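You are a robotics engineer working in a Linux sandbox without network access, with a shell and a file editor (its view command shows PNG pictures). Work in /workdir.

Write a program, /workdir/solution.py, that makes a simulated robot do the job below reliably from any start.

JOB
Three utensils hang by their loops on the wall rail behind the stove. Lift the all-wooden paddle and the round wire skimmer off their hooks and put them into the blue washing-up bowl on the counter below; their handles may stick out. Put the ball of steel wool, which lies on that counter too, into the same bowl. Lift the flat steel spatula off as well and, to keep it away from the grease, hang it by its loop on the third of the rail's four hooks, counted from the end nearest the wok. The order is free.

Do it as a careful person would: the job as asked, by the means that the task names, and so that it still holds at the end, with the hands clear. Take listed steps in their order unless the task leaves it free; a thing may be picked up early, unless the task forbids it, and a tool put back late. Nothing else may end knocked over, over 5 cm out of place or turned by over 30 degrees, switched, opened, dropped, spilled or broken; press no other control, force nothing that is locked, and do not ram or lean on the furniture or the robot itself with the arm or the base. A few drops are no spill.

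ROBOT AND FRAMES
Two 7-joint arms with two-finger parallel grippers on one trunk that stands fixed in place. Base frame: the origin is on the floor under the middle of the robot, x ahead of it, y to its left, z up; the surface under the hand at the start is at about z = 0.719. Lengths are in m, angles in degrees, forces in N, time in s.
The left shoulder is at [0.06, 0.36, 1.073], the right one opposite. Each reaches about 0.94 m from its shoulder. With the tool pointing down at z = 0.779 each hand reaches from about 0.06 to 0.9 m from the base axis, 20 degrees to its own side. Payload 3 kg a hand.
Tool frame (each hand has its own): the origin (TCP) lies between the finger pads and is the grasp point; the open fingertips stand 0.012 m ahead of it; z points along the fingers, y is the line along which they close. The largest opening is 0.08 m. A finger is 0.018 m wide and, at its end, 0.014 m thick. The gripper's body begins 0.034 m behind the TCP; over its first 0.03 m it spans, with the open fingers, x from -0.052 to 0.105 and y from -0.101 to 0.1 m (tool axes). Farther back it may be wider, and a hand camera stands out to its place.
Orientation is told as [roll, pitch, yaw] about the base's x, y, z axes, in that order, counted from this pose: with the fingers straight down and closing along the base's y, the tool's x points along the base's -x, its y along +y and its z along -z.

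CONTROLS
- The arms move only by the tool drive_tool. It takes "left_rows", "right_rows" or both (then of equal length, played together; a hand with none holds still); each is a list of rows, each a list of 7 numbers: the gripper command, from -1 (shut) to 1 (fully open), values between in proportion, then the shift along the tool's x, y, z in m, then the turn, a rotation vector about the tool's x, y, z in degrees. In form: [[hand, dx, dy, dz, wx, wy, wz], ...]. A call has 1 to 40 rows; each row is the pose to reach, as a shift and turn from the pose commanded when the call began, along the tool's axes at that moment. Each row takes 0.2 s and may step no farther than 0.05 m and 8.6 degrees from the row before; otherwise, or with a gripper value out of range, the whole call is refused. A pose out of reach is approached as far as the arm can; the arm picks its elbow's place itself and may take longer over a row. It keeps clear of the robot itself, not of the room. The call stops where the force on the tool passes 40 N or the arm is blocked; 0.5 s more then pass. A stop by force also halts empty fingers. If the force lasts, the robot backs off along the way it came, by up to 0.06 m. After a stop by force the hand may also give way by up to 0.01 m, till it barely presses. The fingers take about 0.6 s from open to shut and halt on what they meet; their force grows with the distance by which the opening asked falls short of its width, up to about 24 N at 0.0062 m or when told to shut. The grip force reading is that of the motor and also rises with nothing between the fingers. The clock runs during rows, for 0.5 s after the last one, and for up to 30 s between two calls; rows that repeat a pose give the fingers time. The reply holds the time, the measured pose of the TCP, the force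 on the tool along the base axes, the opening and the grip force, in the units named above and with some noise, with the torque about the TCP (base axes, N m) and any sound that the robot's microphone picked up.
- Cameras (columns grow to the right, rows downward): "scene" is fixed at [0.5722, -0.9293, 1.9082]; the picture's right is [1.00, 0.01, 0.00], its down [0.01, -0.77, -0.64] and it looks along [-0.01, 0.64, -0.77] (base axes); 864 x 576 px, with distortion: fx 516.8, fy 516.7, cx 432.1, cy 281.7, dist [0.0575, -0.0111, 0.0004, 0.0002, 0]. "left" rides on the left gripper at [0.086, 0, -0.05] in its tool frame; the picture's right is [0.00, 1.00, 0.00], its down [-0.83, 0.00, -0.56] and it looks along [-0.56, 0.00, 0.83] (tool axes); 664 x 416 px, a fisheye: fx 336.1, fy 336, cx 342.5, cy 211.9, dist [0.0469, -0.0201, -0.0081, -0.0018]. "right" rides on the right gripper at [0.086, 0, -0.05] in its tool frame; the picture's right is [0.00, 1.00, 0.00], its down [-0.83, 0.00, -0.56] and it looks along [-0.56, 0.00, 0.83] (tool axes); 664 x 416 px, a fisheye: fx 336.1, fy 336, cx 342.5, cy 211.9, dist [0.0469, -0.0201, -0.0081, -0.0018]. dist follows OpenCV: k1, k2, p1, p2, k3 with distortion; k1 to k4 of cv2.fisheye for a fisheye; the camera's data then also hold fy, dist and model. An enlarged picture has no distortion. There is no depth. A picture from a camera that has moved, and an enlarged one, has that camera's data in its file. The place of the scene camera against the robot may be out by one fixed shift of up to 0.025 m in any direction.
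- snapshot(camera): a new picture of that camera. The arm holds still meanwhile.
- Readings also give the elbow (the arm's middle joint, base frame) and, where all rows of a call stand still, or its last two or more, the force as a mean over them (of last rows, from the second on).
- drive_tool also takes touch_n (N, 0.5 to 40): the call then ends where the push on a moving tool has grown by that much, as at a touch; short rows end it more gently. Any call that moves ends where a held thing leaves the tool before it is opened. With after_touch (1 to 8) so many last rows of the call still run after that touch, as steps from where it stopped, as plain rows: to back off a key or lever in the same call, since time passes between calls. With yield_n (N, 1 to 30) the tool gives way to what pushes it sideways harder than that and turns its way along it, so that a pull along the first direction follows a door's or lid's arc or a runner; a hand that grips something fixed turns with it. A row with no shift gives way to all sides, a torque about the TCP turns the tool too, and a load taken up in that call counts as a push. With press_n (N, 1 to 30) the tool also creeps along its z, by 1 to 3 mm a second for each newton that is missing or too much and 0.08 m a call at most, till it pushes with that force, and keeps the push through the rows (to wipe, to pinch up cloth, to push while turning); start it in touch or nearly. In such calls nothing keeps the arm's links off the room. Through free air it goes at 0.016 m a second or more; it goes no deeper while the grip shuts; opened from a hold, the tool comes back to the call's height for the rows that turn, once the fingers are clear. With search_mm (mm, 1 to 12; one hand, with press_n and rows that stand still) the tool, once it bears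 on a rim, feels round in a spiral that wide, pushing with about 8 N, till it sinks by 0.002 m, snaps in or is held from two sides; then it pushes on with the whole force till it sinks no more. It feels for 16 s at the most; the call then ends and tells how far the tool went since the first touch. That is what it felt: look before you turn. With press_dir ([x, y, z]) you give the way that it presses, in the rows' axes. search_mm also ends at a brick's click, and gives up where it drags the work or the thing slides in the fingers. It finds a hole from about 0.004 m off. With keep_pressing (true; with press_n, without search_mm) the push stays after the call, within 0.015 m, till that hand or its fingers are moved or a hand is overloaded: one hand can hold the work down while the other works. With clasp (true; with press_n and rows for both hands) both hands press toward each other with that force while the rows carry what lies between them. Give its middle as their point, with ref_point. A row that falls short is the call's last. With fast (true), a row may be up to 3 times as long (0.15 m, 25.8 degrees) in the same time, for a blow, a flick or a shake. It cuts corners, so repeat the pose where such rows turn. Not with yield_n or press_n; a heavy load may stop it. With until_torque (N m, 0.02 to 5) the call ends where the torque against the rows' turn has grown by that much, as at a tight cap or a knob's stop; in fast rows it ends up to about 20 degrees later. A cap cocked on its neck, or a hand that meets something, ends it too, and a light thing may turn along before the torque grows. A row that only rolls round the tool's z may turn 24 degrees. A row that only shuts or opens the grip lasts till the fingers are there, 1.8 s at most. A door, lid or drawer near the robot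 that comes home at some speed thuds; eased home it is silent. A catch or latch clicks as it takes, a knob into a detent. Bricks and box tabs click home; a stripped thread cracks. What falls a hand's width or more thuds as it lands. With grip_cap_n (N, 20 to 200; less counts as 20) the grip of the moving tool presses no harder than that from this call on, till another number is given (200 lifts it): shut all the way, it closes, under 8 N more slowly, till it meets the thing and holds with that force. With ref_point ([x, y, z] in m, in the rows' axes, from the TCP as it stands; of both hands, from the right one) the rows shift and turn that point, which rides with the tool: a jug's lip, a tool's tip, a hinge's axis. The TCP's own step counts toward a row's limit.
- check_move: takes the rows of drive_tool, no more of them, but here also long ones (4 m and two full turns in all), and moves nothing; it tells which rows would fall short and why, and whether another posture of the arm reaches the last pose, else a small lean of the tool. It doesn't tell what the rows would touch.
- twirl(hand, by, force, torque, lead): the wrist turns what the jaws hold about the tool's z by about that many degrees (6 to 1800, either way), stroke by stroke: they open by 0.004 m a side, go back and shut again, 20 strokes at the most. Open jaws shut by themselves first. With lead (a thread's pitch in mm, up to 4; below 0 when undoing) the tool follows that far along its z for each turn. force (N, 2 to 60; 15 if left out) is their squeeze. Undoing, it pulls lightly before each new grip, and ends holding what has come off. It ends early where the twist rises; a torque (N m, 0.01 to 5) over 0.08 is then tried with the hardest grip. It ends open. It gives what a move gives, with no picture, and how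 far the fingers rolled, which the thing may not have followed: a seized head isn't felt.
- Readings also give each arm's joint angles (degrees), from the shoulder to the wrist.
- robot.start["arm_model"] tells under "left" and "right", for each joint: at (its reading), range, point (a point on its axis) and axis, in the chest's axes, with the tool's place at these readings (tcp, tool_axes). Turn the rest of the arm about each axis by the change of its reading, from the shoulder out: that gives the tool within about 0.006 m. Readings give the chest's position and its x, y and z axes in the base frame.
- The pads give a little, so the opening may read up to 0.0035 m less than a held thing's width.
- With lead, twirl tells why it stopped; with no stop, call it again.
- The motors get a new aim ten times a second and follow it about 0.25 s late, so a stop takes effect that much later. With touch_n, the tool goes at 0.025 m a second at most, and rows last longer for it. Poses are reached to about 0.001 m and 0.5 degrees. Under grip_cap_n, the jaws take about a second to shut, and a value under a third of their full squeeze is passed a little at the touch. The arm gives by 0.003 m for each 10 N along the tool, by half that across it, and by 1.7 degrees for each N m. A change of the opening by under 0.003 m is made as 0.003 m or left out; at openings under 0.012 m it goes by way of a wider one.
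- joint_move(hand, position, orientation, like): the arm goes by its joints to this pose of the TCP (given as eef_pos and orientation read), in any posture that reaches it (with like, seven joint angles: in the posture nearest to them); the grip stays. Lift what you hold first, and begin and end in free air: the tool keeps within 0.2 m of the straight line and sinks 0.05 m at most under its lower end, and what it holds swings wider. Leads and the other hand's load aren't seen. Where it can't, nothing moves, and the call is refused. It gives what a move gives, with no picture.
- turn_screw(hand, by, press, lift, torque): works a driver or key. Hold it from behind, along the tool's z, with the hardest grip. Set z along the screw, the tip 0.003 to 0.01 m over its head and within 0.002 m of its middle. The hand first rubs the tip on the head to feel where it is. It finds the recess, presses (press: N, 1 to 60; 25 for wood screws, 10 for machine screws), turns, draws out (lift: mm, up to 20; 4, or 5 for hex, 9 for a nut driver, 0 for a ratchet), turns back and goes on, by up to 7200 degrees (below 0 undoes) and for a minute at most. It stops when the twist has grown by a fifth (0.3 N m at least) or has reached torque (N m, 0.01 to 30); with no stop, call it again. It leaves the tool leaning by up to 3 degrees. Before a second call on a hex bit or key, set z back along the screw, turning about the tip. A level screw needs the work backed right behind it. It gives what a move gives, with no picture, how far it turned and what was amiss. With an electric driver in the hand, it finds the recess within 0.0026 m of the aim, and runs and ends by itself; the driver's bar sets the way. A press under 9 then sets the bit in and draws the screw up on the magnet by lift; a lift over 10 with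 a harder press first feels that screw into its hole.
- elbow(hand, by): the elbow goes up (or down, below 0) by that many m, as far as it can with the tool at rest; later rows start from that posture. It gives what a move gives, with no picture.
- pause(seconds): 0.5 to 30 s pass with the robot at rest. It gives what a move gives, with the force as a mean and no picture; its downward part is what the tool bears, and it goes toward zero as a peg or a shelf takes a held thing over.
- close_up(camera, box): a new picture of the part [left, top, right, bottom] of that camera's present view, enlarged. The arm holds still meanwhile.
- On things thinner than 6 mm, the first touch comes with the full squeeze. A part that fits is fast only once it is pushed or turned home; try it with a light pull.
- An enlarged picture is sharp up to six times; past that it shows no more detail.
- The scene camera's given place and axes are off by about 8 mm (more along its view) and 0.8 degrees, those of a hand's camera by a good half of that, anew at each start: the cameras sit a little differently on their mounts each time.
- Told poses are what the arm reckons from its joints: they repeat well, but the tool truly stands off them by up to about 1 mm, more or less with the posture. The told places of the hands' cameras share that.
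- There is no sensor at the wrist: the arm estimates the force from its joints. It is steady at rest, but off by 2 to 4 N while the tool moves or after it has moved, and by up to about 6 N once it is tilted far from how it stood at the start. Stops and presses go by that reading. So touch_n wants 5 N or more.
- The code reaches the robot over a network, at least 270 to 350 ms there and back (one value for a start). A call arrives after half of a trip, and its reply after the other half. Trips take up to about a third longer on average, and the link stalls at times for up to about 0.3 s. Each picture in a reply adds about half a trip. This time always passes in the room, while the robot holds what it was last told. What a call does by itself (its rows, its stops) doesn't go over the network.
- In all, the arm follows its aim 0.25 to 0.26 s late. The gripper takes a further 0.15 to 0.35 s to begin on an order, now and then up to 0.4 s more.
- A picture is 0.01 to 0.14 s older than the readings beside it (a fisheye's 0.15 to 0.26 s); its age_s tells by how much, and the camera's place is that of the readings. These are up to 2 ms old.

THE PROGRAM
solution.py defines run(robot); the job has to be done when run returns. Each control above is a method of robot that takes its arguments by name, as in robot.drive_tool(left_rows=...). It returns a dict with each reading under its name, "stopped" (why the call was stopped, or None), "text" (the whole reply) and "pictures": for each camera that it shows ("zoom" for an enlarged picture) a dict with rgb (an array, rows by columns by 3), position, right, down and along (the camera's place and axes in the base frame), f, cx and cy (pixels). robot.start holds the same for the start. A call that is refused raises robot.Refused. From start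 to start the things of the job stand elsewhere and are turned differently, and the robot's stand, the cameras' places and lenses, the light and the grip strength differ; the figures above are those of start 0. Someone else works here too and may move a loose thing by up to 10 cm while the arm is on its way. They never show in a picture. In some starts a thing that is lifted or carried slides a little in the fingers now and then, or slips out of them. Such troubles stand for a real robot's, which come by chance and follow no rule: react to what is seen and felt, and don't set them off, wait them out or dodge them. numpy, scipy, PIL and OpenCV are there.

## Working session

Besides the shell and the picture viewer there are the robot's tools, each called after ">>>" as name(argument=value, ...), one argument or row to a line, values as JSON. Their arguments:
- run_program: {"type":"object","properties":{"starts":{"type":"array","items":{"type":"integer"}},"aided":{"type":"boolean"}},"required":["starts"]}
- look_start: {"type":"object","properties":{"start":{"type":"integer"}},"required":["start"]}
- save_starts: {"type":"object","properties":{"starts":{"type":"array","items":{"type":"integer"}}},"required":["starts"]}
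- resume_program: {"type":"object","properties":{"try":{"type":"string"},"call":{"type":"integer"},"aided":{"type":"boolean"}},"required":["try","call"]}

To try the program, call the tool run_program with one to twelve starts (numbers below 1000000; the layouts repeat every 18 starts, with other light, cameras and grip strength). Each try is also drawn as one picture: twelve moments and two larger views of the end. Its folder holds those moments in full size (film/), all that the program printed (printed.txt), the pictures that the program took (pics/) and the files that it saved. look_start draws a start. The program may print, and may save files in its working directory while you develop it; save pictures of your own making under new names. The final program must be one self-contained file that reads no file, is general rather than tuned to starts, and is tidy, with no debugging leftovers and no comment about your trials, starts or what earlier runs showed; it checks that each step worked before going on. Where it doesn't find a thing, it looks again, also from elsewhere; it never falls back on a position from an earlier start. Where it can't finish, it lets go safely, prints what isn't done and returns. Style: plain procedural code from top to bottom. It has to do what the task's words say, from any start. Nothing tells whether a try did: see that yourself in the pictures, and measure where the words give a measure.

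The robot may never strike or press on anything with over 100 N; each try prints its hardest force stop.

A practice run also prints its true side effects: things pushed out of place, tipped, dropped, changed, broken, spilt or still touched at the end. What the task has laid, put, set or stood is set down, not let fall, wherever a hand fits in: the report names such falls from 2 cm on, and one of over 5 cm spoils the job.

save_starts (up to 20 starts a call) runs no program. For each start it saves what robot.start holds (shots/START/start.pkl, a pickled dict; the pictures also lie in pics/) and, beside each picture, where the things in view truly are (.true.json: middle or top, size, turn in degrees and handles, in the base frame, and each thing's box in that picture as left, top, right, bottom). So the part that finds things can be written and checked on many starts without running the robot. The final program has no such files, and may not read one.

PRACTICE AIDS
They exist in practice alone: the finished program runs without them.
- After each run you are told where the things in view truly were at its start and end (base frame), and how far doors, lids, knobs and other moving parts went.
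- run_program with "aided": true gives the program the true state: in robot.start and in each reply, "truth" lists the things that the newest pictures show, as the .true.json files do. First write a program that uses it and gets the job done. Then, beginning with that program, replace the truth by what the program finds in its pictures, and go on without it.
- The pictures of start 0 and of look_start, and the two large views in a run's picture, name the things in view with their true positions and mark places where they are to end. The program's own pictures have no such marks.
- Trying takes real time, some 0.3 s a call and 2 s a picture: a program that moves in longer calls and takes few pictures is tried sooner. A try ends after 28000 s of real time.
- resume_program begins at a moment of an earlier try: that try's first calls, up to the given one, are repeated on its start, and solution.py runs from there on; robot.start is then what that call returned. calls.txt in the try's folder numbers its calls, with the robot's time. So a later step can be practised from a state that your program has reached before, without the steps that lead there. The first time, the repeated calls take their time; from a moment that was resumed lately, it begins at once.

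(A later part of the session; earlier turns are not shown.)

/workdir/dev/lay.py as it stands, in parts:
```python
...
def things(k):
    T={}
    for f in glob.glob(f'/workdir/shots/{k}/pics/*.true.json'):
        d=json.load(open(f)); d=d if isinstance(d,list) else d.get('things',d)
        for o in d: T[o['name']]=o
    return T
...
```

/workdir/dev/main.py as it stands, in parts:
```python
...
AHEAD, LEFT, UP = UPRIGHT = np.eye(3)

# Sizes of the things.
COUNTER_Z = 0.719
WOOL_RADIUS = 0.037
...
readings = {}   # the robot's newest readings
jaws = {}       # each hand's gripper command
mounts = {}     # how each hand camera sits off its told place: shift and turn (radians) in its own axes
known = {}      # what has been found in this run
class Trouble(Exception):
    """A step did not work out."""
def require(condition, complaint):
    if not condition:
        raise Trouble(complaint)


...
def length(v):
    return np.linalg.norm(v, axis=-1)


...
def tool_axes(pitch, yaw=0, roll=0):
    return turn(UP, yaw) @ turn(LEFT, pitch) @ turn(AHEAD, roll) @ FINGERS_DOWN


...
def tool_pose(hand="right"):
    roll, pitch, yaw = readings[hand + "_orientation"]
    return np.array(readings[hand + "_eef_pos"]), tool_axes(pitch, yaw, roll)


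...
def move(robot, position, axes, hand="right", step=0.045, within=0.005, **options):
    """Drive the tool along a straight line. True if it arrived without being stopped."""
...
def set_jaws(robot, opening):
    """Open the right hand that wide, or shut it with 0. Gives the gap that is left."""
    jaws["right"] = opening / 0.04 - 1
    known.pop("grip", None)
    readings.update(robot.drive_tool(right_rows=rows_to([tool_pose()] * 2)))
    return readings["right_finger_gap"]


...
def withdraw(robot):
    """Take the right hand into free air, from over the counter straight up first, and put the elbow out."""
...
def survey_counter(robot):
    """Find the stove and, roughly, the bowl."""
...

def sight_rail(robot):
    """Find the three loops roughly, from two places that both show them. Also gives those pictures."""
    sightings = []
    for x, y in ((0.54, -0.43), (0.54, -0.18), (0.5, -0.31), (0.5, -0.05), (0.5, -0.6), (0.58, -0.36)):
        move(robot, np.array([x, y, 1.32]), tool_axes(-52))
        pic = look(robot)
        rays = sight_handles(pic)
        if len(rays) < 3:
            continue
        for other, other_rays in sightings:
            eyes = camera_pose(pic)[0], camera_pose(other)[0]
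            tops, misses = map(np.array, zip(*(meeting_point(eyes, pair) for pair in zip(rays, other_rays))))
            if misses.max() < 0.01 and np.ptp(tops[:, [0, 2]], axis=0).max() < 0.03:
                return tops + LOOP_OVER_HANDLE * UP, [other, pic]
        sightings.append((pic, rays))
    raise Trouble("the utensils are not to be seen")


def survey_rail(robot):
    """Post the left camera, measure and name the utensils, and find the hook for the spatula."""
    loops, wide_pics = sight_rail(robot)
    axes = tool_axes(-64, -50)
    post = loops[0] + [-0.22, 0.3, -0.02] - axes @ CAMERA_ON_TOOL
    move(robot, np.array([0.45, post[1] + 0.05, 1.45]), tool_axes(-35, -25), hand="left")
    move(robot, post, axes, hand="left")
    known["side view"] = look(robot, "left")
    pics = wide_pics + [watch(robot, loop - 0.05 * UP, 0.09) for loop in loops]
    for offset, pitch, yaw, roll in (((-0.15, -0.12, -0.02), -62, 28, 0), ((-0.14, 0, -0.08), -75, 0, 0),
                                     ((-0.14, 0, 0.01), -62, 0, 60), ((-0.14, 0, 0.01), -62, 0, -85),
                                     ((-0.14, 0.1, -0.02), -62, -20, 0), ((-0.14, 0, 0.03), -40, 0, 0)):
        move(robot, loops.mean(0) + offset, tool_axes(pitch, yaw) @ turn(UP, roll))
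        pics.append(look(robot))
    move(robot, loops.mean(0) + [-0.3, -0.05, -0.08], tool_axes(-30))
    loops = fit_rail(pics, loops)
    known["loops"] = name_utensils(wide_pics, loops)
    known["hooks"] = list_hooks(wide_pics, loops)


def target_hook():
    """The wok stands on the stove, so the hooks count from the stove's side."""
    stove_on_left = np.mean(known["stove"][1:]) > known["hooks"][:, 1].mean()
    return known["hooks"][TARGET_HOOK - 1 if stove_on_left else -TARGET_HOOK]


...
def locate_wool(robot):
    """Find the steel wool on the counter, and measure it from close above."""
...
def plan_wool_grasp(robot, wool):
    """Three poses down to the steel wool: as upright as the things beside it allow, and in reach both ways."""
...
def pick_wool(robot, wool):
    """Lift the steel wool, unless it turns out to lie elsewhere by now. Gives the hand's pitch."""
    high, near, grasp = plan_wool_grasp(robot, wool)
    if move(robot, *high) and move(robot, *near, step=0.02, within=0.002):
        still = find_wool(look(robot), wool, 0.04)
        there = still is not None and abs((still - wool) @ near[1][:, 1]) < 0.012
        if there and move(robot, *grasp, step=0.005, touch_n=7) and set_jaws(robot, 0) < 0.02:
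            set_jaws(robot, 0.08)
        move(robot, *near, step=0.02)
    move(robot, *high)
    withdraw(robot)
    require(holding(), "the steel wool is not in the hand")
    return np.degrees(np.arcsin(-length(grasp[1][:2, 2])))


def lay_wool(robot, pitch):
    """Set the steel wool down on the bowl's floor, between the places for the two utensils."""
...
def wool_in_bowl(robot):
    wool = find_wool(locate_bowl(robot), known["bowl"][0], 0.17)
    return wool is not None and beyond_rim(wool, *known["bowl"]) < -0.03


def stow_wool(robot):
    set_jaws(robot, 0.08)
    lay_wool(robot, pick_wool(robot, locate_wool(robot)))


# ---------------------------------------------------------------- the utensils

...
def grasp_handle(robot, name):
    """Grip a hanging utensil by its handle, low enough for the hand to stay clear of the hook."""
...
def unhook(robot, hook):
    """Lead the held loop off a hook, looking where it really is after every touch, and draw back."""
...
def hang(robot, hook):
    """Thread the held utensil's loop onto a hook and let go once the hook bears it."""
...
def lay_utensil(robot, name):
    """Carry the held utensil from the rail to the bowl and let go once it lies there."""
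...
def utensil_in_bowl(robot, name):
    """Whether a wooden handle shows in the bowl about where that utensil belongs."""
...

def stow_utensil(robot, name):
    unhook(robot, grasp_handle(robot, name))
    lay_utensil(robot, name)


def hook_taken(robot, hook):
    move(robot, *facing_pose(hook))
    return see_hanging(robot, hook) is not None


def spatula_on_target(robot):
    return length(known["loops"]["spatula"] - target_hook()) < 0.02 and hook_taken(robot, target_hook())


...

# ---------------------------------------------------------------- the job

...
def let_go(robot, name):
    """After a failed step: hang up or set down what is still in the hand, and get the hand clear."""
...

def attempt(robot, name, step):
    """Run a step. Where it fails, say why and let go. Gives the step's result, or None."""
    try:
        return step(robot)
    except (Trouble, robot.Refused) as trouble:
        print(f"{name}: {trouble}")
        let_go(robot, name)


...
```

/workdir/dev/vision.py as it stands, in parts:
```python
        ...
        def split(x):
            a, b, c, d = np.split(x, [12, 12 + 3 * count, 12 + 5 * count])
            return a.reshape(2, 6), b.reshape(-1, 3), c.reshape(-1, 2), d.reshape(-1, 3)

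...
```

```bash
cd /workdir/dev && python - <<'EOF'
s=open('main.py').read()
def rep(a,b):
    global s
    assert s.count(a)==1,(s.count(a),a)
    s=s.replace(a,b)
a=s.index('def attempt(')
s=s[:a]+'''def bring(robot, name):
    """One go at taking a thing to its place."""
    withdraw(robot)
    if name == "steel wool":
        lay_wool(robot, pick_wool(robot, locate_wool(robot)))
    elif name == "spatula":
        require(not hook_taken(robot, target_hook()), "its hook is taken")
        unhook(robot, grasp_handle(robot, name))
        hang(robot, target_hook())
        known["loops"][name] = target_hook()
    else:
        unhook(robot, grasp_handle(robot, name))
        lay_utensil(robot, name)


def in_place(robot, name):
    """Look whether a thing is where it has to end."""
    if name == "steel wool":
        return wool_in_bowl(robot)
    if name == "spatula":
        return length(known["loops"][name] - target_hook()) < 0.02 and hook_taken(robot, target_hook())
    return utensil_in_bowl(robot, name)


def settle(robot, name):
    """Take a thing to its place, anew after each failure. True once it is seen there."""
    for _ in range(TRIES):
        try:
            bring(robot, name)
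        except (Trouble, robot.Refused) as trouble:
            print(f"The {name}: {trouble}.")
            let_go(robot, name)
        if in_place(robot, name):
            return True
    return False


def run(robot):
    readings.update(robot.start)
    jaws.update(left=1.0, right=1.0)
    known.clear()
    left_start = tool_pose("left")
    done = dict.fromkeys(PLACES, False)
    try:
        survey(robot)
        for name in PLACES:
            done[name] = settle(robot, name)
        for name in reversed(PLACES):
            done[name] = in_place(robot, name) or settle(robot, name)
    except (Trouble, robot.Refused) as trouble:
        print(f"Cannot go on: {trouble}.")
    with contextlib.suppress(Trouble, robot.Refused):
        move(robot, *left_start, hand="left")
        withdraw(robot)
    for name, place in PLACES.items():
        print(f"The {name} is {place}." if done[name] else f"NOT DONE: the {name} is not {place}.")
'''
a=s.index('def stow_utensil('); b=s.index('def hook_taken(')
s=s[:a]+s[b:]
a=s.index('def spatula_on_target('); b=s.index('# ---------------------------------------------------------------- the job')
s=s[:a]+s[b:]
a=s.index('def stow_wool('); b=s.index('# ---------------------------------------------------------------- the utensils')
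s=s[:a]+s[b:]
rep('''    high, near, grasp = plan_wool_grasp(robot, wool)
''','''    high, near, grasp = plan_wool_grasp(robot, wool)
    set_jaws(robot, 0.08)
''')
rep('''# Sizes of the things.
''','''PLACES = {"steel wool": "in the bowl", "paddle": "in the bowl", "skimmer": "in the bowl",
          "spatula": "on the third hook"}
TRIES = 4

# Sizes of the things.
''')
rep('''def survey_rail(robot):
    """Post the left camera, measure and name the utensils, and find the hook for the spatula."""
    loops, wide_pics = sight_rail(robot)
''','''def survey_rail(robot, shift):
    """Post the left camera, measure and name the utensils, and find the hooks. The views lie off by the shift."""
    mounts.update(left=np.zeros(6), right=np.zeros(6))
    loops, wide_pics = sight_rail(robot, shift)
''')
rep('def sight_rail(robot):','def sight_rail(robot, shift):')
rep('np.array([x, y, 1.32]), tool_axes(-52)','shift + [x, y, 1.32], tool_axes(-52)')
rep('''move(robot, loops.mean(0) + offset, tool_axes''','''move(robot, loops.mean(0) + shift + offset, tool_axes''')
rep('''    move(robot, loops.mean(0) + [-0.3, -0.05, -0.08], tool_axes(-30))
''','')
rep('''def target_hook():''','''def survey(robot):
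    """Make out the rail and the counter, from other places if the pictures fall short."""
    for shift in 0.03 * np.array([0 * UP, -AHEAD - LEFT, -UP, LEFT - AHEAD]):
        try:
            withdraw(robot)
            if "hooks" not in known:
                survey_rail(robot, shift)
                withdraw(robot)
            return survey_counter(robot)
        except Trouble as trouble:
            print(f"Looking round: {trouble}.")
    raise Trouble("the things of the job cannot be made out")


def target_hook():''')
open('main.py','w').write(s)
EOF
awk 'length>120{print FILENAME": "FNR}' main.py; python -c "import main"; cd .. && cat dev/main.py dev/debug.py > solution.py
```

```text
(no output)
```

>>> run_program(
  starts=[13,14,16,17,28,25],
  aided=true,
)

```text
start 13: the program ran to its end; ended at 279 s after 150 calls; force stops 0; side effects: none; picture: runs/012_start13/film.png
truly, at the start (base frame, m): wooden rice paddle middle [0.908, -0.42, 1.222], turned -90.0 degrees; washing up bowl middle [0.653, -0.426, 0.794], turned 106.0 degrees; noodle skimmer middle [0.909, -0.29, 1.21], turned -90.0 degrees; steel scourer middle [0.36, -0.27, 0.737], turned 0.0 degrees; wok spatula middle [0.908, -0.16, 1.217], turned -90.0 degrees; utensil peg three top [0.908, -0.42, 1.383], turned -90.0 degrees
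truly, at the end (base frame, m): wooden rice paddle middle [0.687, -0.456, 0.811], turned -71.0 degrees; washing up bowl middle [0.653, -0.426, 0.794], turned 106.0 degrees; noodle skimmer middle [0.675, -0.377, 0.813], turned -77.0 degrees; steel scourer middle [0.692, -0.413, 0.741], turned 15.0 degrees; wok spatula middle [0.908, -0.42, 1.217], turned -90.0 degrees; utensil peg three top [0.908, -0.42, 1.383], turned -90.0 degrees
truly, parts that move: extractor fan switch turns from -10 (shut) to 10 (open) degrees: -10 at the start, -10 to -10 on the way, -10 at the end; right ring knob turns from 0 (shut) to 160 (open) degrees: -0 at the start, -0 to -0 on the way, -0 at the end; stove cupboard right door turns from 0 (shut) to 105 (open) degrees: 0 at the start, 0 to 0 on the way, 0 at the end
The steel wool is in the bowl.
The paddle is in the bowl.
The skimmer is in the bowl.
The spatula is on the third hook.

start 14: the program ran to its end; ended at 309 s after 173 calls; force stops 0; side effects: none; picture: runs/012_start14/film.png
truly, at the start (base frame, m): wooden rice paddle middle [0.958, -0.42, 1.222], turned -90.0 degrees; washing up bowl middle [0.718, -0.422, 0.794], turned -84.0 degrees; noodle skimmer middle [0.959, -0.29, 1.21], turned -90.0 degrees; steel scourer middle [0.43, -0.455, 0.737], turned -6.0 degrees; wok spatula middle [0.958, -0.16, 1.217], turned -90.0 degrees; utensil peg three top [0.958, -0.42, 1.383], turned -90.0 degrees
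truly, at the end (base frame, m): wooden rice paddle middle [0.747, -0.458, 0.811], turned -81.0 degrees; washing up bowl middle [0.718, -0.422, 0.794], turned -84.0 degrees; noodle skimmer middle [0.747, -0.376, 0.813], turned -88.0 degrees; steel scourer middle [0.753, -0.417, 0.741], turned -2.0 degrees; wok spatula middle [0.957, -0.42, 1.217], turned -90.0 degrees; utensil peg three top [0.958, -0.42, 1.383], turned -90.0 degrees
truly, parts that move: extractor fan switch turns from -10 (shut) to 10 (open) degrees: -10 at the start, -10 to -10 on the way, -10 at the end; right ring knob turns from 0 (shut) to 160 (open) degrees: -0 at the start, -0 to -0 on the way, -0 at the end
The steel wool: the steel wool is not in the hand.
The steel wool is in the bowl.
The paddle is in the bowl.
The skimmer is in the bowl.
The spatula is on the third hook.

start 16: the program ran to its end; ended at 306 s after 171 calls; force stops 0; side effects: none; picture: runs/012_start16/film.png
truly, at the start (base frame, m): wooden rice paddle middle [0.908, -0.37, 1.222], turned -90.0 degrees; washing up bowl middle [0.664, -0.331, 0.794], turned 174.0 degrees; noodle skimmer middle [0.909, -0.24, 1.21], turned -90.0 degrees; steel scourer middle [0.376, -0.338, 0.737], turned -96.0 degrees; wok spatula middle [0.908, -0.11, 1.217], turned -90.0 degrees; utensil peg three top [0.908, -0.37, 1.383], turned -90.0 degrees
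truly, at the end (base frame, m): wooden rice paddle middle [0.682, -0.373, 0.801], turned -93.0 degrees; washing up bowl middle [0.664, -0.331, 0.794], turned 174.0 degrees; noodle skimmer middle [0.697, -0.295, 0.806], turned -99.0 degrees; steel scourer middle [0.698, -0.333, 0.741], turned -111.0 degrees; wok spatula middle [0.908, -0.37, 1.217], turned -90.0 degrees; utensil peg three top [0.908, -0.37, 1.383], turned -90.0 degrees
truly, parts that move: extractor fan switch turns from -10 (shut) to 10 (open) degrees: -10 at the start, -10 to -10 on the way, -10 at the end; right ring knob turns from 0 (shut) to 160 (open) degrees: -0 at the start, -0 to -0 on the way, -0 at the end; stove cupboard right door turns from 0 (shut) to 105 (open) degrees: 0 at the start, 0 to 0 on the way, 0 at the end
The steel wool: the steel wool is not in the hand.
The steel wool is in the bowl.
The paddle is in the bowl.
The skimmer is in the bowl.
The spatula is on the third hook.

start 17: the program ran to its end; ended at 302 s after 170 calls; force stops 0; side effects: none; picture: runs/012_start17/film.png
truly, at the start (base frame, m): wooden rice paddle middle [0.908, -0.37, 1.222], turned -90.0 degrees; washing up bowl middle [0.692, -0.382, 0.794], turned 96.0 degrees; noodle skimmer middle [0.909, -0.24, 1.21], turned -90.0 degrees; steel scourer middle [0.428, -0.31, 0.737], turned -94.0 degrees; wok spatula middle [0.908, -0.11, 1.217], turned -90.0 degrees; utensil peg three top [0.908, -0.37, 1.383], turned -90.0 degrees
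truly, at the end (base frame, m): wooden rice paddle middle [0.721, -0.419, 0.811], turned -81.0 degrees; washing up bowl middle [0.692, -0.382, 0.794], turned 96.0 degrees; noodle skimmer middle [0.733, -0.335, 0.817], turned -86.0 degrees; steel scourer middle [0.725, -0.378, 0.741], turned -93.0 degrees; wok spatula middle [0.907, -0.369, 1.217], turned -90.0 degrees; utensil peg three top [0.908, -0.37, 1.383], turned -90.0 degrees
truly, parts that move: extractor fan switch turns from -10 (shut) to 10 (open) degrees: -10 at the start, -10 to -10 on the way, -10 at the end; right ring knob turns from 0 (shut) to 160 (open) degrees: -0 at the start, -0 to -0 on the way, -0 at the end; stove cupboard right door turns from 0 (shut) to 105 (open) degrees: 0 at the start, 0 to 0 on the way, 0 at the end
The steel wool: the steel wool is not in the hand.
The steel wool is in the bowl.
The paddle is in the bowl.
The skimmer is in the bowl.
The spatula is on the third hook.

start 28: the program ran to its end; ended at 283 s after 151 calls; force stops 0; side effects: none; picture: runs/012_start28/film.png
truly, at the start (base frame, m): wooden rice paddle middle [0.858, -0.42, 1.222], turned -90.0 degrees; washing up bowl middle [0.584, -0.403, 0.794], turned 81.0 degrees; noodle skimmer middle [0.859, -0.29, 1.21], turned -90.0 degrees; steel scourer middle [0.318, -0.26, 0.737], turned -28.0 degrees; wok spatula middle [0.858, -0.16, 1.217], turned -90.0 degrees; utensil peg three top [0.858, -0.42, 1.383], turned -90.0 degrees
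truly, at the end (base frame, m): wooden rice paddle middle [0.612, -0.45, 0.814], turned -97.0 degrees; washing up bowl middle [0.584, -0.403, 0.794], turned 81.0 degrees; noodle skimmer middle [0.624, -0.371, 0.813], turned -103.0 degrees; steel scourer middle [0.618, -0.409, 0.741], turned -37.0 degrees; wok spatula middle [0.859, -0.42, 1.217], turned -90.0 degrees; utensil peg three top [0.858, -0.42, 1.383], turned -90.0 degrees; sticky rice pot middle [0.58, -0.055, 0.943], turned 0.0 degrees
truly, parts that move: extractor fan switch turns from -10 (shut) to 10 (open) degrees: -10 at the start, -10 to -10 on the way, -10 at the end; right ring knob turns from 0 (shut) to 160 (open) degrees: -0 at the start, -0 to -0 on the way, -0 at the end; stove cupboard right door turns from 0 (shut) to 105 (open) degrees: 0 at the start, 0 to 0 on the way, 0 at the end
The steel wool is in the bowl.
The paddle is in the bowl.
The skimmer is in the bowl.
The spatula is on the third hook.

start 25: the program ran to its end; ended at 275 s after 155 calls; force stops 0; side effects: none; picture: runs/012_start25/film.png
truly, at the start (base frame, m): wooden rice paddle middle [0.858, -0.42, 1.222], turned -90.0 degrees; washing up bowl middle [0.57, -0.499, 0.794], turned 0.0 degrees; noodle skimmer middle [0.859, -0.29, 1.21], turned -90.0 degrees; steel scourer middle [0.312, -0.279, 0.737], turned 179.0 degrees; wok spatula middle [0.858, -0.16, 1.217], turned -90.0 degrees; utensil peg three top [0.858, -0.42, 1.383], turned -90.0 degrees
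truly, at the end (base frame, m): wooden rice paddle middle [0.588, -0.54, 0.8], turned -88.0 degrees; washing up bowl middle [0.57, -0.499, 0.794], turned 0.0 degrees; noodle skimmer middle [0.599, -0.461, 0.806], turned -93.0 degrees; steel scourer middle [0.606, -0.5, 0.741], turned 179.0 degrees; wok spatula middle [0.858, -0.418, 1.217], turned -90.0 degrees; utensil peg three top [0.858, -0.42, 1.383], turned -90.0 degrees; sticky rice pot middle [0.58, -0.055, 0.943], turned 0.0 degrees
truly, parts that move: extractor fan switch turns from -10 (shut) to 10 (open) degrees: -10 at the start, -10 to -10 on the way, -10 at the end; right ring knob turns from 0 (shut) to 160 (open) degrees: -0 at the start, -0 to -0 on the way, -0 at the end; stove cupboard right door turns from 0 (shut) to 105 (open) degrees: 0 at the start, 0 to 0 on the way, 0 at the end
The steel wool is in the bowl.
The paddle is in the bowl.
The skimmer is in the bowl.
The spatula is on the third hook.
```

```bash
cd /workdir && python dev/summ.py '012_*'; cat > dev/qr.py <<'EOF'
import sys,re,glob,numpy as np
for d in sorted(sum([glob.glob('/workdir/runs/'+g) for g in sys.argv[1:]],[])):
    Q=[]
    for l in open(d+'/log.txt'):
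        m=re.search(r' q \[(.*?)\]',l)
        if m and 'right' not in l:
            p=[float(v) for v in re.search(r'\[(.*?)\]',l).group(1).split(',')]
            q=[int(v) for v in m.group(1).split(',')]
            if p[1]<0.02 and not (abs(p[2]-1.453)<0.01 and p[0]<0.4): Q.append(q)
    Q=np.array(Q); print(d.split('/')[-1],Q.min(0),Q.max(0))
EOF
python dev/qr.py '012_*'; cat runs/012_start25/log.txt | cut -c1-200 | sed 's/F \[[^]]*\] //' | grep -v "^ " | grep -v snapshot | head -90
```

```text
== 012_start13 layout 13
   rail err [-1.5, -1.9, -1.0, -2.7, -1.7, -1.3, -2.7, -1.8, -1.6]
    46 settle/bring/pick_wool/withdraw joint_move REFUSED it found no way there; nothing moved
   !! The steel wool is in the bowl.
   !! The paddle is in the bowl.
   !! The skimmer is in the bowl.
   !! The spatula is on the third hook.
   grips 86/-9.5 87/-9.2 99/-9.9 98/-10.0 99/-10.0
== 012_start14 layout 14
   rail err [1.9, 1.7, 0.1, 1.0, 0.9, 0.2, 1.0, 0.0, 0.3]
   !! The steel wool: the steel wool is not in the hand.
   !! The steel wool is in the bowl.
   !! The paddle is in the bowl.
   !! The skimmer is in the bowl.
   !! The spatula is on the third hook.
   grips 90/-9.7 88/-9.2 101/-9.7 100/-9.7 100/-9.7
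== 012_start16 layout 16
   rail err [1.3, -0.5, -1.2, 0.8, -1.2, -1.3, 0.6, -1.7, -1.1]
   !! The steel wool: the steel wool is not in the hand.
   !! The steel wool is in the bowl.
   !! The paddle is in the bowl.
   !! The skimmer is in the bowl.
   !! The spatula is on the third hook.
   grips 88/-10.0 88/-9.1 101/-9.5 101/-9.8 101/-9.6
== 012_start17 layout 17
   rail err [-1.4, 0.1, 0.0, -2.1, -0.1, -0.3, -1.7, -0.4, -0.4]
   !! The steel wool: the steel wool is not in the hand.
   !! The steel wool is in the bowl.
   !! The paddle is in the bowl.
   !! The skimmer is in the bowl.
   !! The spatula is on the third hook.
   grips 87/-9.8 87/-9.4 98/-10.1 98/-10.1 99/-10.1
== 012_start25 layout 7
   rail err [1.8, 0.4, 0.2, 1.4, -0.2, -0.1, 1.9, -1.0, -0.4]
    36 settle/bring/pick_wool/plan_wool_grasp/in_reach right hand would fall short: row 2, 3, 4, 5 (row 2: the arm would meet the robot's body; short by 0.152 m and 1.0 degrees; another posture of the arm reaches the last pose)
    37 settle/bring/pick_wool/plan_wool_grasp/in_reach right hand would fall short: row 2, 3, 4 (row 2: the arm would meet the robot's body; short by 0.022 m and 0.0 degrees; another posture of the arm reaches the last pose)
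    38 settle/bring/pick_wool/plan_wool_grasp/in_reach right hand would fall short: row 1, 2, 3, 4, 5 (row 1: the arm would meet the robot's body; short by 0.01 m and 4.0 degrees; another posture of the arm reaches the last pose)
    39 settle/bring/pick_wool/plan_wool_grasp/in_reach right hand would fall short: row 1, 2, 3, 4, 5 (row 1: the arm would meet the robot's body; short by 0.005 m and 3.0 degrees; another posture of the arm reaches the last pose)
    40 settle/bring/pick_wool/plan_wool_grasp/in_reach right hand would fall short: row 2, 3, 4, 5 (row 2: the arm would meet the robot's body; short by 0.147 m and 0.0 degrees; another posture of the arm reaches the last pose)
   !! The steel wool is in the bowl.
   !! The paddle is in the bowl.
   !! The skimmer is in the bowl.
   !! The spatula is on the third hook.
   grips 89/-9.8 89/-9.4 100/-10.1 98/-10.2 98/-10.1
== 012_start28 layout 10
   rail err [-1.7, -0.2, 0.1, -2.4, -0.2, 0.1, -2.1, 0.2, 0.2]
    36 settle/bring/pick_wool/plan_wool_grasp/in_reach right hand would fall short: row 2, 3, 4, 5 (row 2: the arm would meet the robot's body; short by 0.122 m and 0.0 degrees; another posture of the arm reaches the last pose)
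    47 settle/bring/pick_wool/withdraw joint_move REFUSED it found no way there; nothing moved
   !! The steel wool is in the bowl.
   !! The paddle is in the bowl.
   !! The skimmer is in the bowl.
   !! The spatula is on the third hook.
   grips 86/-9.9 86/-9.6 98/-10.2 99/-10.4 100/-10.4
012_start13 [-122  -54   -6   63 -127    6  -50] [  5  80 153 167  89 112 107]
012_start14 [-122  -26  -15   25 -120   -5  -72] [ 22  82 139 152  51 119 103]
012_start16 [-133  -25   -6   55 -123   10  -34] [  4  72 139 166  -2 112 110]
012_start17 [-125  -25   -2   57 -125   11  -35] [ -1  77 139 164  -1 114 111]
012_start25 [-123  -25   -5   77 -126   12  -35] [  4  78 139 169  -2 112 110]
012_start28 [-110  -47   -6   78 -128    3  -35] [  5  73 139 171  27 110 109]
1 survey/withdraw t 2.3 [0.4786, -0.3798, 1.2197] [0.1, 0.2, 0.0] gap 0.08 q [4, -25, -5, 122, -2, 83, -1]  
2 survey/withdraw t 7.4 [0.4796, -0.38, 1.2198] [0.0, -0.1, 0.0] gap 0.08 q [-101, 56, 129, 119, -41, 101, 36]  
3 survey/survey_rail/sight_rail t 9.8 [0.541, -0.4295, 1.321] [0.4, -52.0, -0.4] gap 0.08 q [-110, 72, 135, 132, -76, 65, 39]  
5 survey/survey_rail/sight_rail t 12.3 [0.5394, -0.1808, 1.3183] [-0.4, -51.7, 0.0] gap 0.08 q [-94, 46, 139, 127, -74, 64, 65]  
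7 survey/survey_rail t 14.9 [0.4499, 0.1225, 1.45] [0.0, -34.7, -24.9] gap 0.08 q [36, -29, -2, 104, -6, 71, 10]  
8 survey/survey_rail t 17.7 [0.6967, 0.0727, 1.4148] [0.5, -64.2, -50.3] gap 0.08 q [47, 2, -27, 89, 48, 37, -54]  
10 survey/survey_rail/watch close_up
11 survey/survey_rail/watch close_up
12 survey/survey_rail/watch close_up
13 survey/survey_rail t 21.9 [0.7144, -0.4142, 1.3572] [-0.4, -62.0, 29.0] gap 0.08 q [-80, 73, 117, 101, -68, 50, 2]  
15 survey/survey_rail t 24.8 [0.7243, -0.2949, 1.298] [0.4, -74.9, -0.8] gap 0.08 q [-80, 50, 107, 113, -117, 40, 76]  
17 survey/survey_rail t 28.5 [0.7237, -0.2929, 1.387] [58.5, -26.3, -74.8] gap 0.08 q [-71, 53, 115, 100, -92, 58, 110]  
19 survey/survey_rail t 33.6 [0.7235, -0.2937, 1.3874] [-62.1, -4.6, 87.7] gap 0.08 q [-72, 52, 115, 100, -91, 57, -35]  
21 survey/survey_rail t 37.4 [0.7241, -0.1944, 1.3569] [0.0, -61.7, -20.3] gap 0.08 q [-54, 38, 104, 94, -95, 74, 75]  
23 survey/survey_rail t 39.6 [0.7232, -0.293, 1.4077] [-0.2, -40.3, 0.7] gap 0.08 q [-56, 49, 113, 77, -74, 83, 34]  
25 survey/withdraw t 45.5 [0.4789, -0.3791, 1.2207] [0.0, 0.2, -0.4] gap 0.08 q [-89, 68, 130, 117, -49, 111, 44]  
26 survey/withdraw t 46.8 [0.4802, -0.3803, 1.2195] [0.0, 0.3, 0.1] gap 0.08 q [-100, 56, 129, 118, -41, 101, 36]  
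27 survey/survey_counter/counter_views t 48.7 [0.3798, -0.2698, 1.0998] [-0.2, 11.5, -0.4] gap 0.08 q [-100, 58, 129, 142, -32, 92, 52]  
29 settle/bring/withdraw t 51.3 [0.4814, -0.38, 1.2197] [0.5, 0.6, 0.5] gap 0.08 q [-100, 56, 129, 118, -41, 102, 35]  
30 settle/bring/withdraw t 52.4 [0.4806, -0.3802, 1.2197] [-0.1, 0.2, -0.1] gap 0.08 q [-100, 56, 129, 118, -41, 101, 36]  
31 settle/bring/locate_wool/counter_views t 54.2 [0.3791, -0.2694, 1.0991] [-0.1, 11.6, 0.0] gap 0.08 q [-99, 58, 129, 142, -33, 93, 52]  
33 settle/bring/locate_wool t 56.4 [0.3319, -0.2797, 1.1008] [0.4, 9.9, 0.1] gap 0.08 q [-106, 66, 136, 149, -31, 95, 54]  
34 settle/bring/locate_wool t 57.8 [0.3294, -0.2786, 0.9703] [0.0, 10.4, 0.0] gap 0.08 q [-107, 63, 120, 162, -45, 78, 54]  
36 settle/bring/pick_wool/plan_wool_grasp/in_reach right hand would fall short: row 2, 3, 4, 5 (row 2: the arm would meet the robot's body; short by 0.152 m and 1.0 degrees; another posture of the arm
37 settle/bring/pick_wool/plan_wool_grasp/in_reach right hand would fall short: row 2, 3, 4 (row 2: the arm would meet the robot's body; short by 0.022 m and 0.0 degrees; another posture of the arm re
38 settle/bring/pick_wool/plan_wool_grasp/in_reach right hand would fall short: row 1, 2, 3, 4, 5 (row 1: the arm would meet the robot's body; short by 0.01 m and 4.0 degrees; another posture of the a
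39 settle/bring/pick_wool/plan_wool_grasp/in_reach right hand would fall short: row 1, 2, 3, 4, 5 (row 1: the arm would meet the robot's body; short by 0.005 m and 3.0 degrees; another posture of the 
40 settle/bring/pick_wool/plan_wool_grasp/in_reach right hand would fall short: row 2, 3, 4, 5 (row 2: the arm would meet the robot's body; short by 0.147 m and 0.0 degrees; another posture of the arm
41 settle/bring/pick_wool/plan_wool_grasp/in_reach every row is in reach
42 settle/bring/pick_wool/set_jaws t 62.1 [0.3297, -0.2786, 0.9699] [0.1, 10.2, 0.1] gap 0.08 q [-107, 63, 120, 162, -46, 78, 54]  
43 settle/bring/pick_wool t 63.1 [0.3194, -0.2793, 0.9368] [-0.3, 10.0, 0.0] gap 0.08 q [-108, 60, 116, 166, -50, 73, 55]  
44 settle/bring/pick_wool t 66.2 [0.3196, -0.2781, 0.7865] [0.0, 10.2, 0.1] gap 0.08 q [-54, 12, 59, 169, -34, 18, 38]  
46 settle/bring/pick_wool t 69.6 [0.3117, -0.2797, 0.7418] [0.0, 10.2, 0.0] gap 0.08 q [-29, 23, 28, 164, -60, 12, 58]  
47 settle/bring/pick_wool/set_jaws t 71.9 [0.3117, -0.2796, 0.742] [0.1, 9.9, -0.2] gap 0.0384 q [-29, 22, 27, 164, -61, 12, 59]  
48 settle/bring/pick_wool t 73.3 [0.32, -0.2789, 0.786] [0.1, 9.9, -0.2] gap 0.0382 q [-52, 12, 57, 169, -32, 17, 37]  
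49 settle/bring/pick_wool t 76.4 [0.3204, -0.2775, 0.9364] [-0.1, 10.1, 0.2] gap 0.0382 q [-122, 44, 130, 168, -33, 60, 42]  
50 settle/bring/pick_wool/withdraw t 77.8 [0.3195, -0.2771, 0.9999] [-0.1, 10.2, 0.3] gap 0.0382 q [-123, 52, 138, 163, -28, 73, 42]  
51 settle/bring/pick_wool/withdraw t 80.1 [0.4803, -0.3802, 1.22] [-0.1, -0.1, -0.2] gap 0.0382 q [-118, 42, 134, 121, -29, 91, 24]  
52 settle/bring/pick_wool/withdraw t 82.4 [0.4797, -0.38, 1.2197] [-0.2, -0.2, 0.3] gap 0.0382 q [-100, 56, 129, 119, -41, 101, 36]  
53 settle/bring/lay_wool/locate_bowl t 84.0 [0.5848, -0.4951, 1.1492] [0.1, 13.2, -0.5] gap 0.0382 q [-82, 50, 100, 95, -45, 107, 19]  
55 settle/bring/lay_wool t 86.7 [0.6022, -0.4998, 0.9403] [0.2, -4.2, 0.2] gap 0.0382 q [-91, 64, 88, 122, -70, 71, 28]  
56 settle/bring/lay_wool t 93.6 [0.6025, -0.4995, 0.7899] [-0.1, -3.7, 0.2] gap 0.0382 q [-83, 71, 70, 120, -84, 61, 32]  
57 settle/bring/lay_wool t 96.8 [0.6036, -0.4995, 0.7512] [0.1, -3.9, -0.1] gap 0.0382 q [-81, 73, 66, 118, -88, 58, 33] STOP stopped in row 12 (right hand): the force on the tool c
58 settle/bring/lay_wool/set_jaws t 99.0 [0.603, -0.4998, 0.7512] [0.1, -4.0, -0.1] gap 0.08 q [-81, 73, 66, 118, -88, 58, 33]  
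59 settle/bring/lay_wool t 101.0 [0.6026, -0.4993, 1.0013] [0.1, -4.0, -0.1] gap 0.08 q [-93, 60, 94, 119, -64, 76, 26]  
60 settle/in_place/wool_in_bowl/locate_bowl t 102.6 [0.5874, -0.4991, 1.1499] [-0.2, 12.9, 0.1] gap 0.08 q [-82, 50, 100, 95, -45, 107, 18]  
62 settle/bring/withdraw t 105.1 [0.4803, -0.379, 1.2196] [0.0, -0.1, -0.1] gap 0.08 q [-102, 55, 129, 119, -40, 100, 35]  
63 settle/bring/withdraw t 106.2 [0.4793, -0.3798, 1.2201] [0.2, 0.1, 0.0] gap 0.08 q [-101, 56, 129, 119, -41, 101, 36]  
64 settle/bring/grasp_handle/set_jaws t 107.9 [0.4793, -0.3799, 1.2201] [0.2, 0.1, 0.0] gap 0.0601 q [-101, 56, 129, 119, -41, 101, 36]  
65 settle/bring/grasp_handle t 110.3 [0.6902, -0.4208, 1.2876] [-0.7, -59.9, -1.7] gap 0.0601 q [-94, 58, 113, 116, -92, 46, 49]  
66 settle/bring/grasp_handle t 111.9 [0.801, -0.418, 1.2996] [1.4, -79.9, -3.3] gap 0.0601 q [-74, 60, 97, 97, -124, 30, 67]  
68 settle/bring/grasp_handle t 115.7 [0.8595, -0.4223, 1.2894] [-0.9, -80.2, -1.2] gap 0.0601 q [-62, 64, 92, 83, -124, 29, 60]  
69 settle/bring/grasp_handle t 116.7 [0.8599, -0.4211, 1.2888] [-0.8, -80.2, -1.8] gap 0.0601 q [-62, 64, 92, 83, -124, 29, 61]  
70 settle/bring/grasp_handle/set_jaws t 118.6 [0.8598, -0.421, 1.289] [-0.7, -80.2, -1.8] gap 0.0181 q [-62, 64, 92, 83, -124, 29, 61]  
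71 settle/bring/unhook/follow_hook/carry t 119.8 [0.8603, -0.4208, 1.293] [-0.9, -80.2, -1.7] gap 0.0181 q [-61, 63, 92, 83, -123, 29, 61]  
72 settle/bring/unhook/follow_hook/carry t 122.7 [0.8215, -0.4204, 1.2982] [-0.6, -65.0, -1.7] gap 0.0181 q [-68, 58, 97, 90, -98, 41, 45]  
73 settle/bring/unhook/follow_hook/carry t 124.9 [0.7973, -0.4218, 1.3041] [-2.4, -54.3, 0.0] gap 0.0181 q [-70, 57, 102, 90, -87, 53, 36]  
74 settle/bring/unhook/follow_hook/carry t 127.2 [0.7759, -0.42, 1.3222] [-2.1, -44.2, -0.7] gap 0.0181 q [-68, 54, 104, 86, -76, 66, 30]  
75 settle/bring/unhook/follow_hook/carry t 129.2 [0.7662, -0.4216, 1.3349] [-2.1, -44.3, -0.3] gap 0.0181 q [-70, 53, 106, 86, -75, 67, 29]  
76 settle/bring/unhook/check_grip/watch close_up
77 settle/bring/unhook/carry t 131.9 [0.7362, -0.4215, 1.3343] [-2.1, -44.3, -0.3] gap 0.0181 q [-76, 54, 111, 93, -75, 67, 31]  
78 settle/bring/lay_utensil/carry t 133.2 [0.6857, -0.4209, 1.3134] [-2.4, -35.3, -0.5] gap 0.0181 q [-82, 54, 116, 99, -69, 76, 32]  
79 settle/bring/lay_utensil/locate_bowl t 135.4 [0.5894, -0.5002, 1.1509] [0.1, 13.0, 0.3] gap 0.0181 q [-80, 55, 102, 93, -50, 110, 20]  
81 settle/bring/lay_utensil/carry t 138.6 [0.65, -0.5367, 1.0377] [-2.6, -16.9, 2.6] gap 0.0181 q [-92, 69, 98, 115, -77, 73, 23]  
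82 settle/bring/lay_utensil/carry t 146.4 [0.6492, -0.5353, 0.8674] [-2.2, -16.8, 2.5] gap 0.0181 q [-89, 76, 80, 118, -92, 61, 28]  
83 settle/bring/lay_utensil/carry t 148.9 [0.6495, -0.537, 0.8388] [-2.3, -17.0, 2.6] gap 0.0181 q [-88, 78, 77, 117, -95, 59, 29]  
84 settle/bring/lay_utensil/set_jaws t 150.5 [0.6495, -0.5371, 0.8389] [-2.3, -16.9, 2.6] gap 0.0401 q [-88, 78, 77, 117, -95, 59, 29]  
85 settle/bring/lay_utensil t 152.3 [0.6489, -0.5367, 1.0391] [-2.3, -16.9, 2.6] gap 0.0401 q [-92, 69, 98, 115, -76, 73, 23]  
86 settle/in_place/utensil_in_bowl/locate_bowl t 154.0 [0.591, -0.4986, 1.1495] [0.1, 12.5, 0.0] gap 0.0401 q [-80, 55, 102, 94, -49, 110, 20]  
88 settle/bring/withdraw t 156.3 [0.4801, -0.3805, 1.2196] [-0.5, 0.2, 0.0] gap 0.0401 q [-98, 58, 129, 118, -43, 104, 38]  
89 settle/bring/withdraw t 157.3 [0.4802, -0.3789, 1.2199] [-0.1, 0.0, 0.2] gap 0.0401 q [-98, 59, 129, 118, -43, 103, 38]  
90 settle/bring/grasp_handle/set_jaws t 159.0 [0.4803, -0.379, 1.2198] [-0.1, 0.0, 0.2] gap 0.0601 q [-98, 59, 129, 118, -43, 103, 38]  
91 settle/bring/grasp_handle t 162.2 [0.6891, -0.2928, 1.2875] [0.3, -59.9, 2.2] gap 0.0601 q [-84, 52, 113, 117, -94, 48, 57]  
92 settle/bring/grasp_handle t 163.7 [0.8003, -0.2928, 1.3002] [-0.5, -80.0, 2.8] gap 0.0601 q [-64, 54, 96, 98, -126, 34, 75]  
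94 settle/bring/grasp_handle t 167.4 [0.8592, -0.2895, 1.2892] [-0.3, -80.1, 2.5] gap 0.0601 q [-52, 58, 89, 84, -126, 32, 69]  
95 settle/bring/grasp_handle t 168.6 [0.8597, -0.291, 1.2893] [-0.2, -80.1, 3.0] gap 0.0601 q [-52, 59, 89, 83, -125, 31, 68]  
96 settle/bring/grasp_handle/set_jaws t 170.6 [0.8596, -0.2907, 1.2892] [-0.5, -80.1, 3.2] gap 0.0183 q [-52, 59, 89, 83, -125, 31, 68]  
97 settle/bring/unhook/follow_hook/carry t 171.8 [0.86, -0.2909, 1.2945] [-0.3, -80.1, 3.1] gap 0.0183 q [-52, 58, 89, 83, -124, 31, 68]  
98 settle/bring/unhook/follow_hook/carry t 174.9 [0.8209, -0.2898, 1.2982] [1.6, -64.8, 1.5] gap 0.0183 q [-58, 55, 95, 90, -100, 43, 52]  
99 settle/bring/unhook/follow_hook/carry t 177.2 [0.797, -0.2914, 1.3032] [2.1, -54.3, 0.7] gap 0.0183 q [-60, 53, 100, 90, -87, 53, 44]  
100 settle/bring/unhook/follow_hook/carry t 179.6 [0.7759, -0.2906, 1.3217] [2.1, -44.1, 0.6] gap 0.0183 q [-58, 51, 102, 85, -75, 66, 37]  
101 settle/bring/unhook/follow_hook/carry t 181.4 [0.7654, -0.2905, 1.3344] [2.2, -44.1, 0.6] gap 0.0183 q [-59, 51, 105, 86, -75, 67, 38]  
102 settle/bring/unhook/check_grip/watch close_up
103 settle/bring/unhook/carry t 184.0 [0.7357, -0.2912, 1.3353] [2.2, -44.1, 0.5] gap 0.0183 q [-66, 51, 109, 92, -74, 67, 40]  
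104 settle/bring/lay_utensil/carry t 185.2 [0.6859, -0.2904, 1.3132] [2.1, -35.7, 0.9] gap 0.0183 q [-72, 52, 115, 99, -68, 75, 40]  
105 settle/bring/lay_utensil/locate_bowl t 188.3 [0.5897, -0.4996, 1.1499] [0.0, 12.9, -0.2] gap 0.0183 q [-80, 57, 104, 93, -51, 112, 22]  
107 settle/bring/lay_utensil/carry t 190.7 [0.6685, -0.4634, 1.0482] [2.4, -17.2, -2.1] gap 0.0183 q [-85, 69, 99, 114, -75, 74, 33]  
108 settle/bring/lay_utensil/carry t 198.4 [0.668, -0.4637, 0.8776] [2.5, -17.4, -2.5] gap 0.0183 q [-83, 76, 81, 118, -91, 60, 38]  
109 settle/bring/lay_utensil/carry t 200.9 [0.6695, -0.4642, 0.8477] [2.5, -17.4, -2.5] gap 0.0183 q [-82, 78, 78, 117, -94, 58, 39]  
110 settle/bring/lay_utensil/set_jaws t 202.3 [0.6695, -0.4642, 0.8479] [2.5, -17.4, -2.5] gap 0.0401 q [-82, 78, 78, 117, -94, 58, 39]  
```

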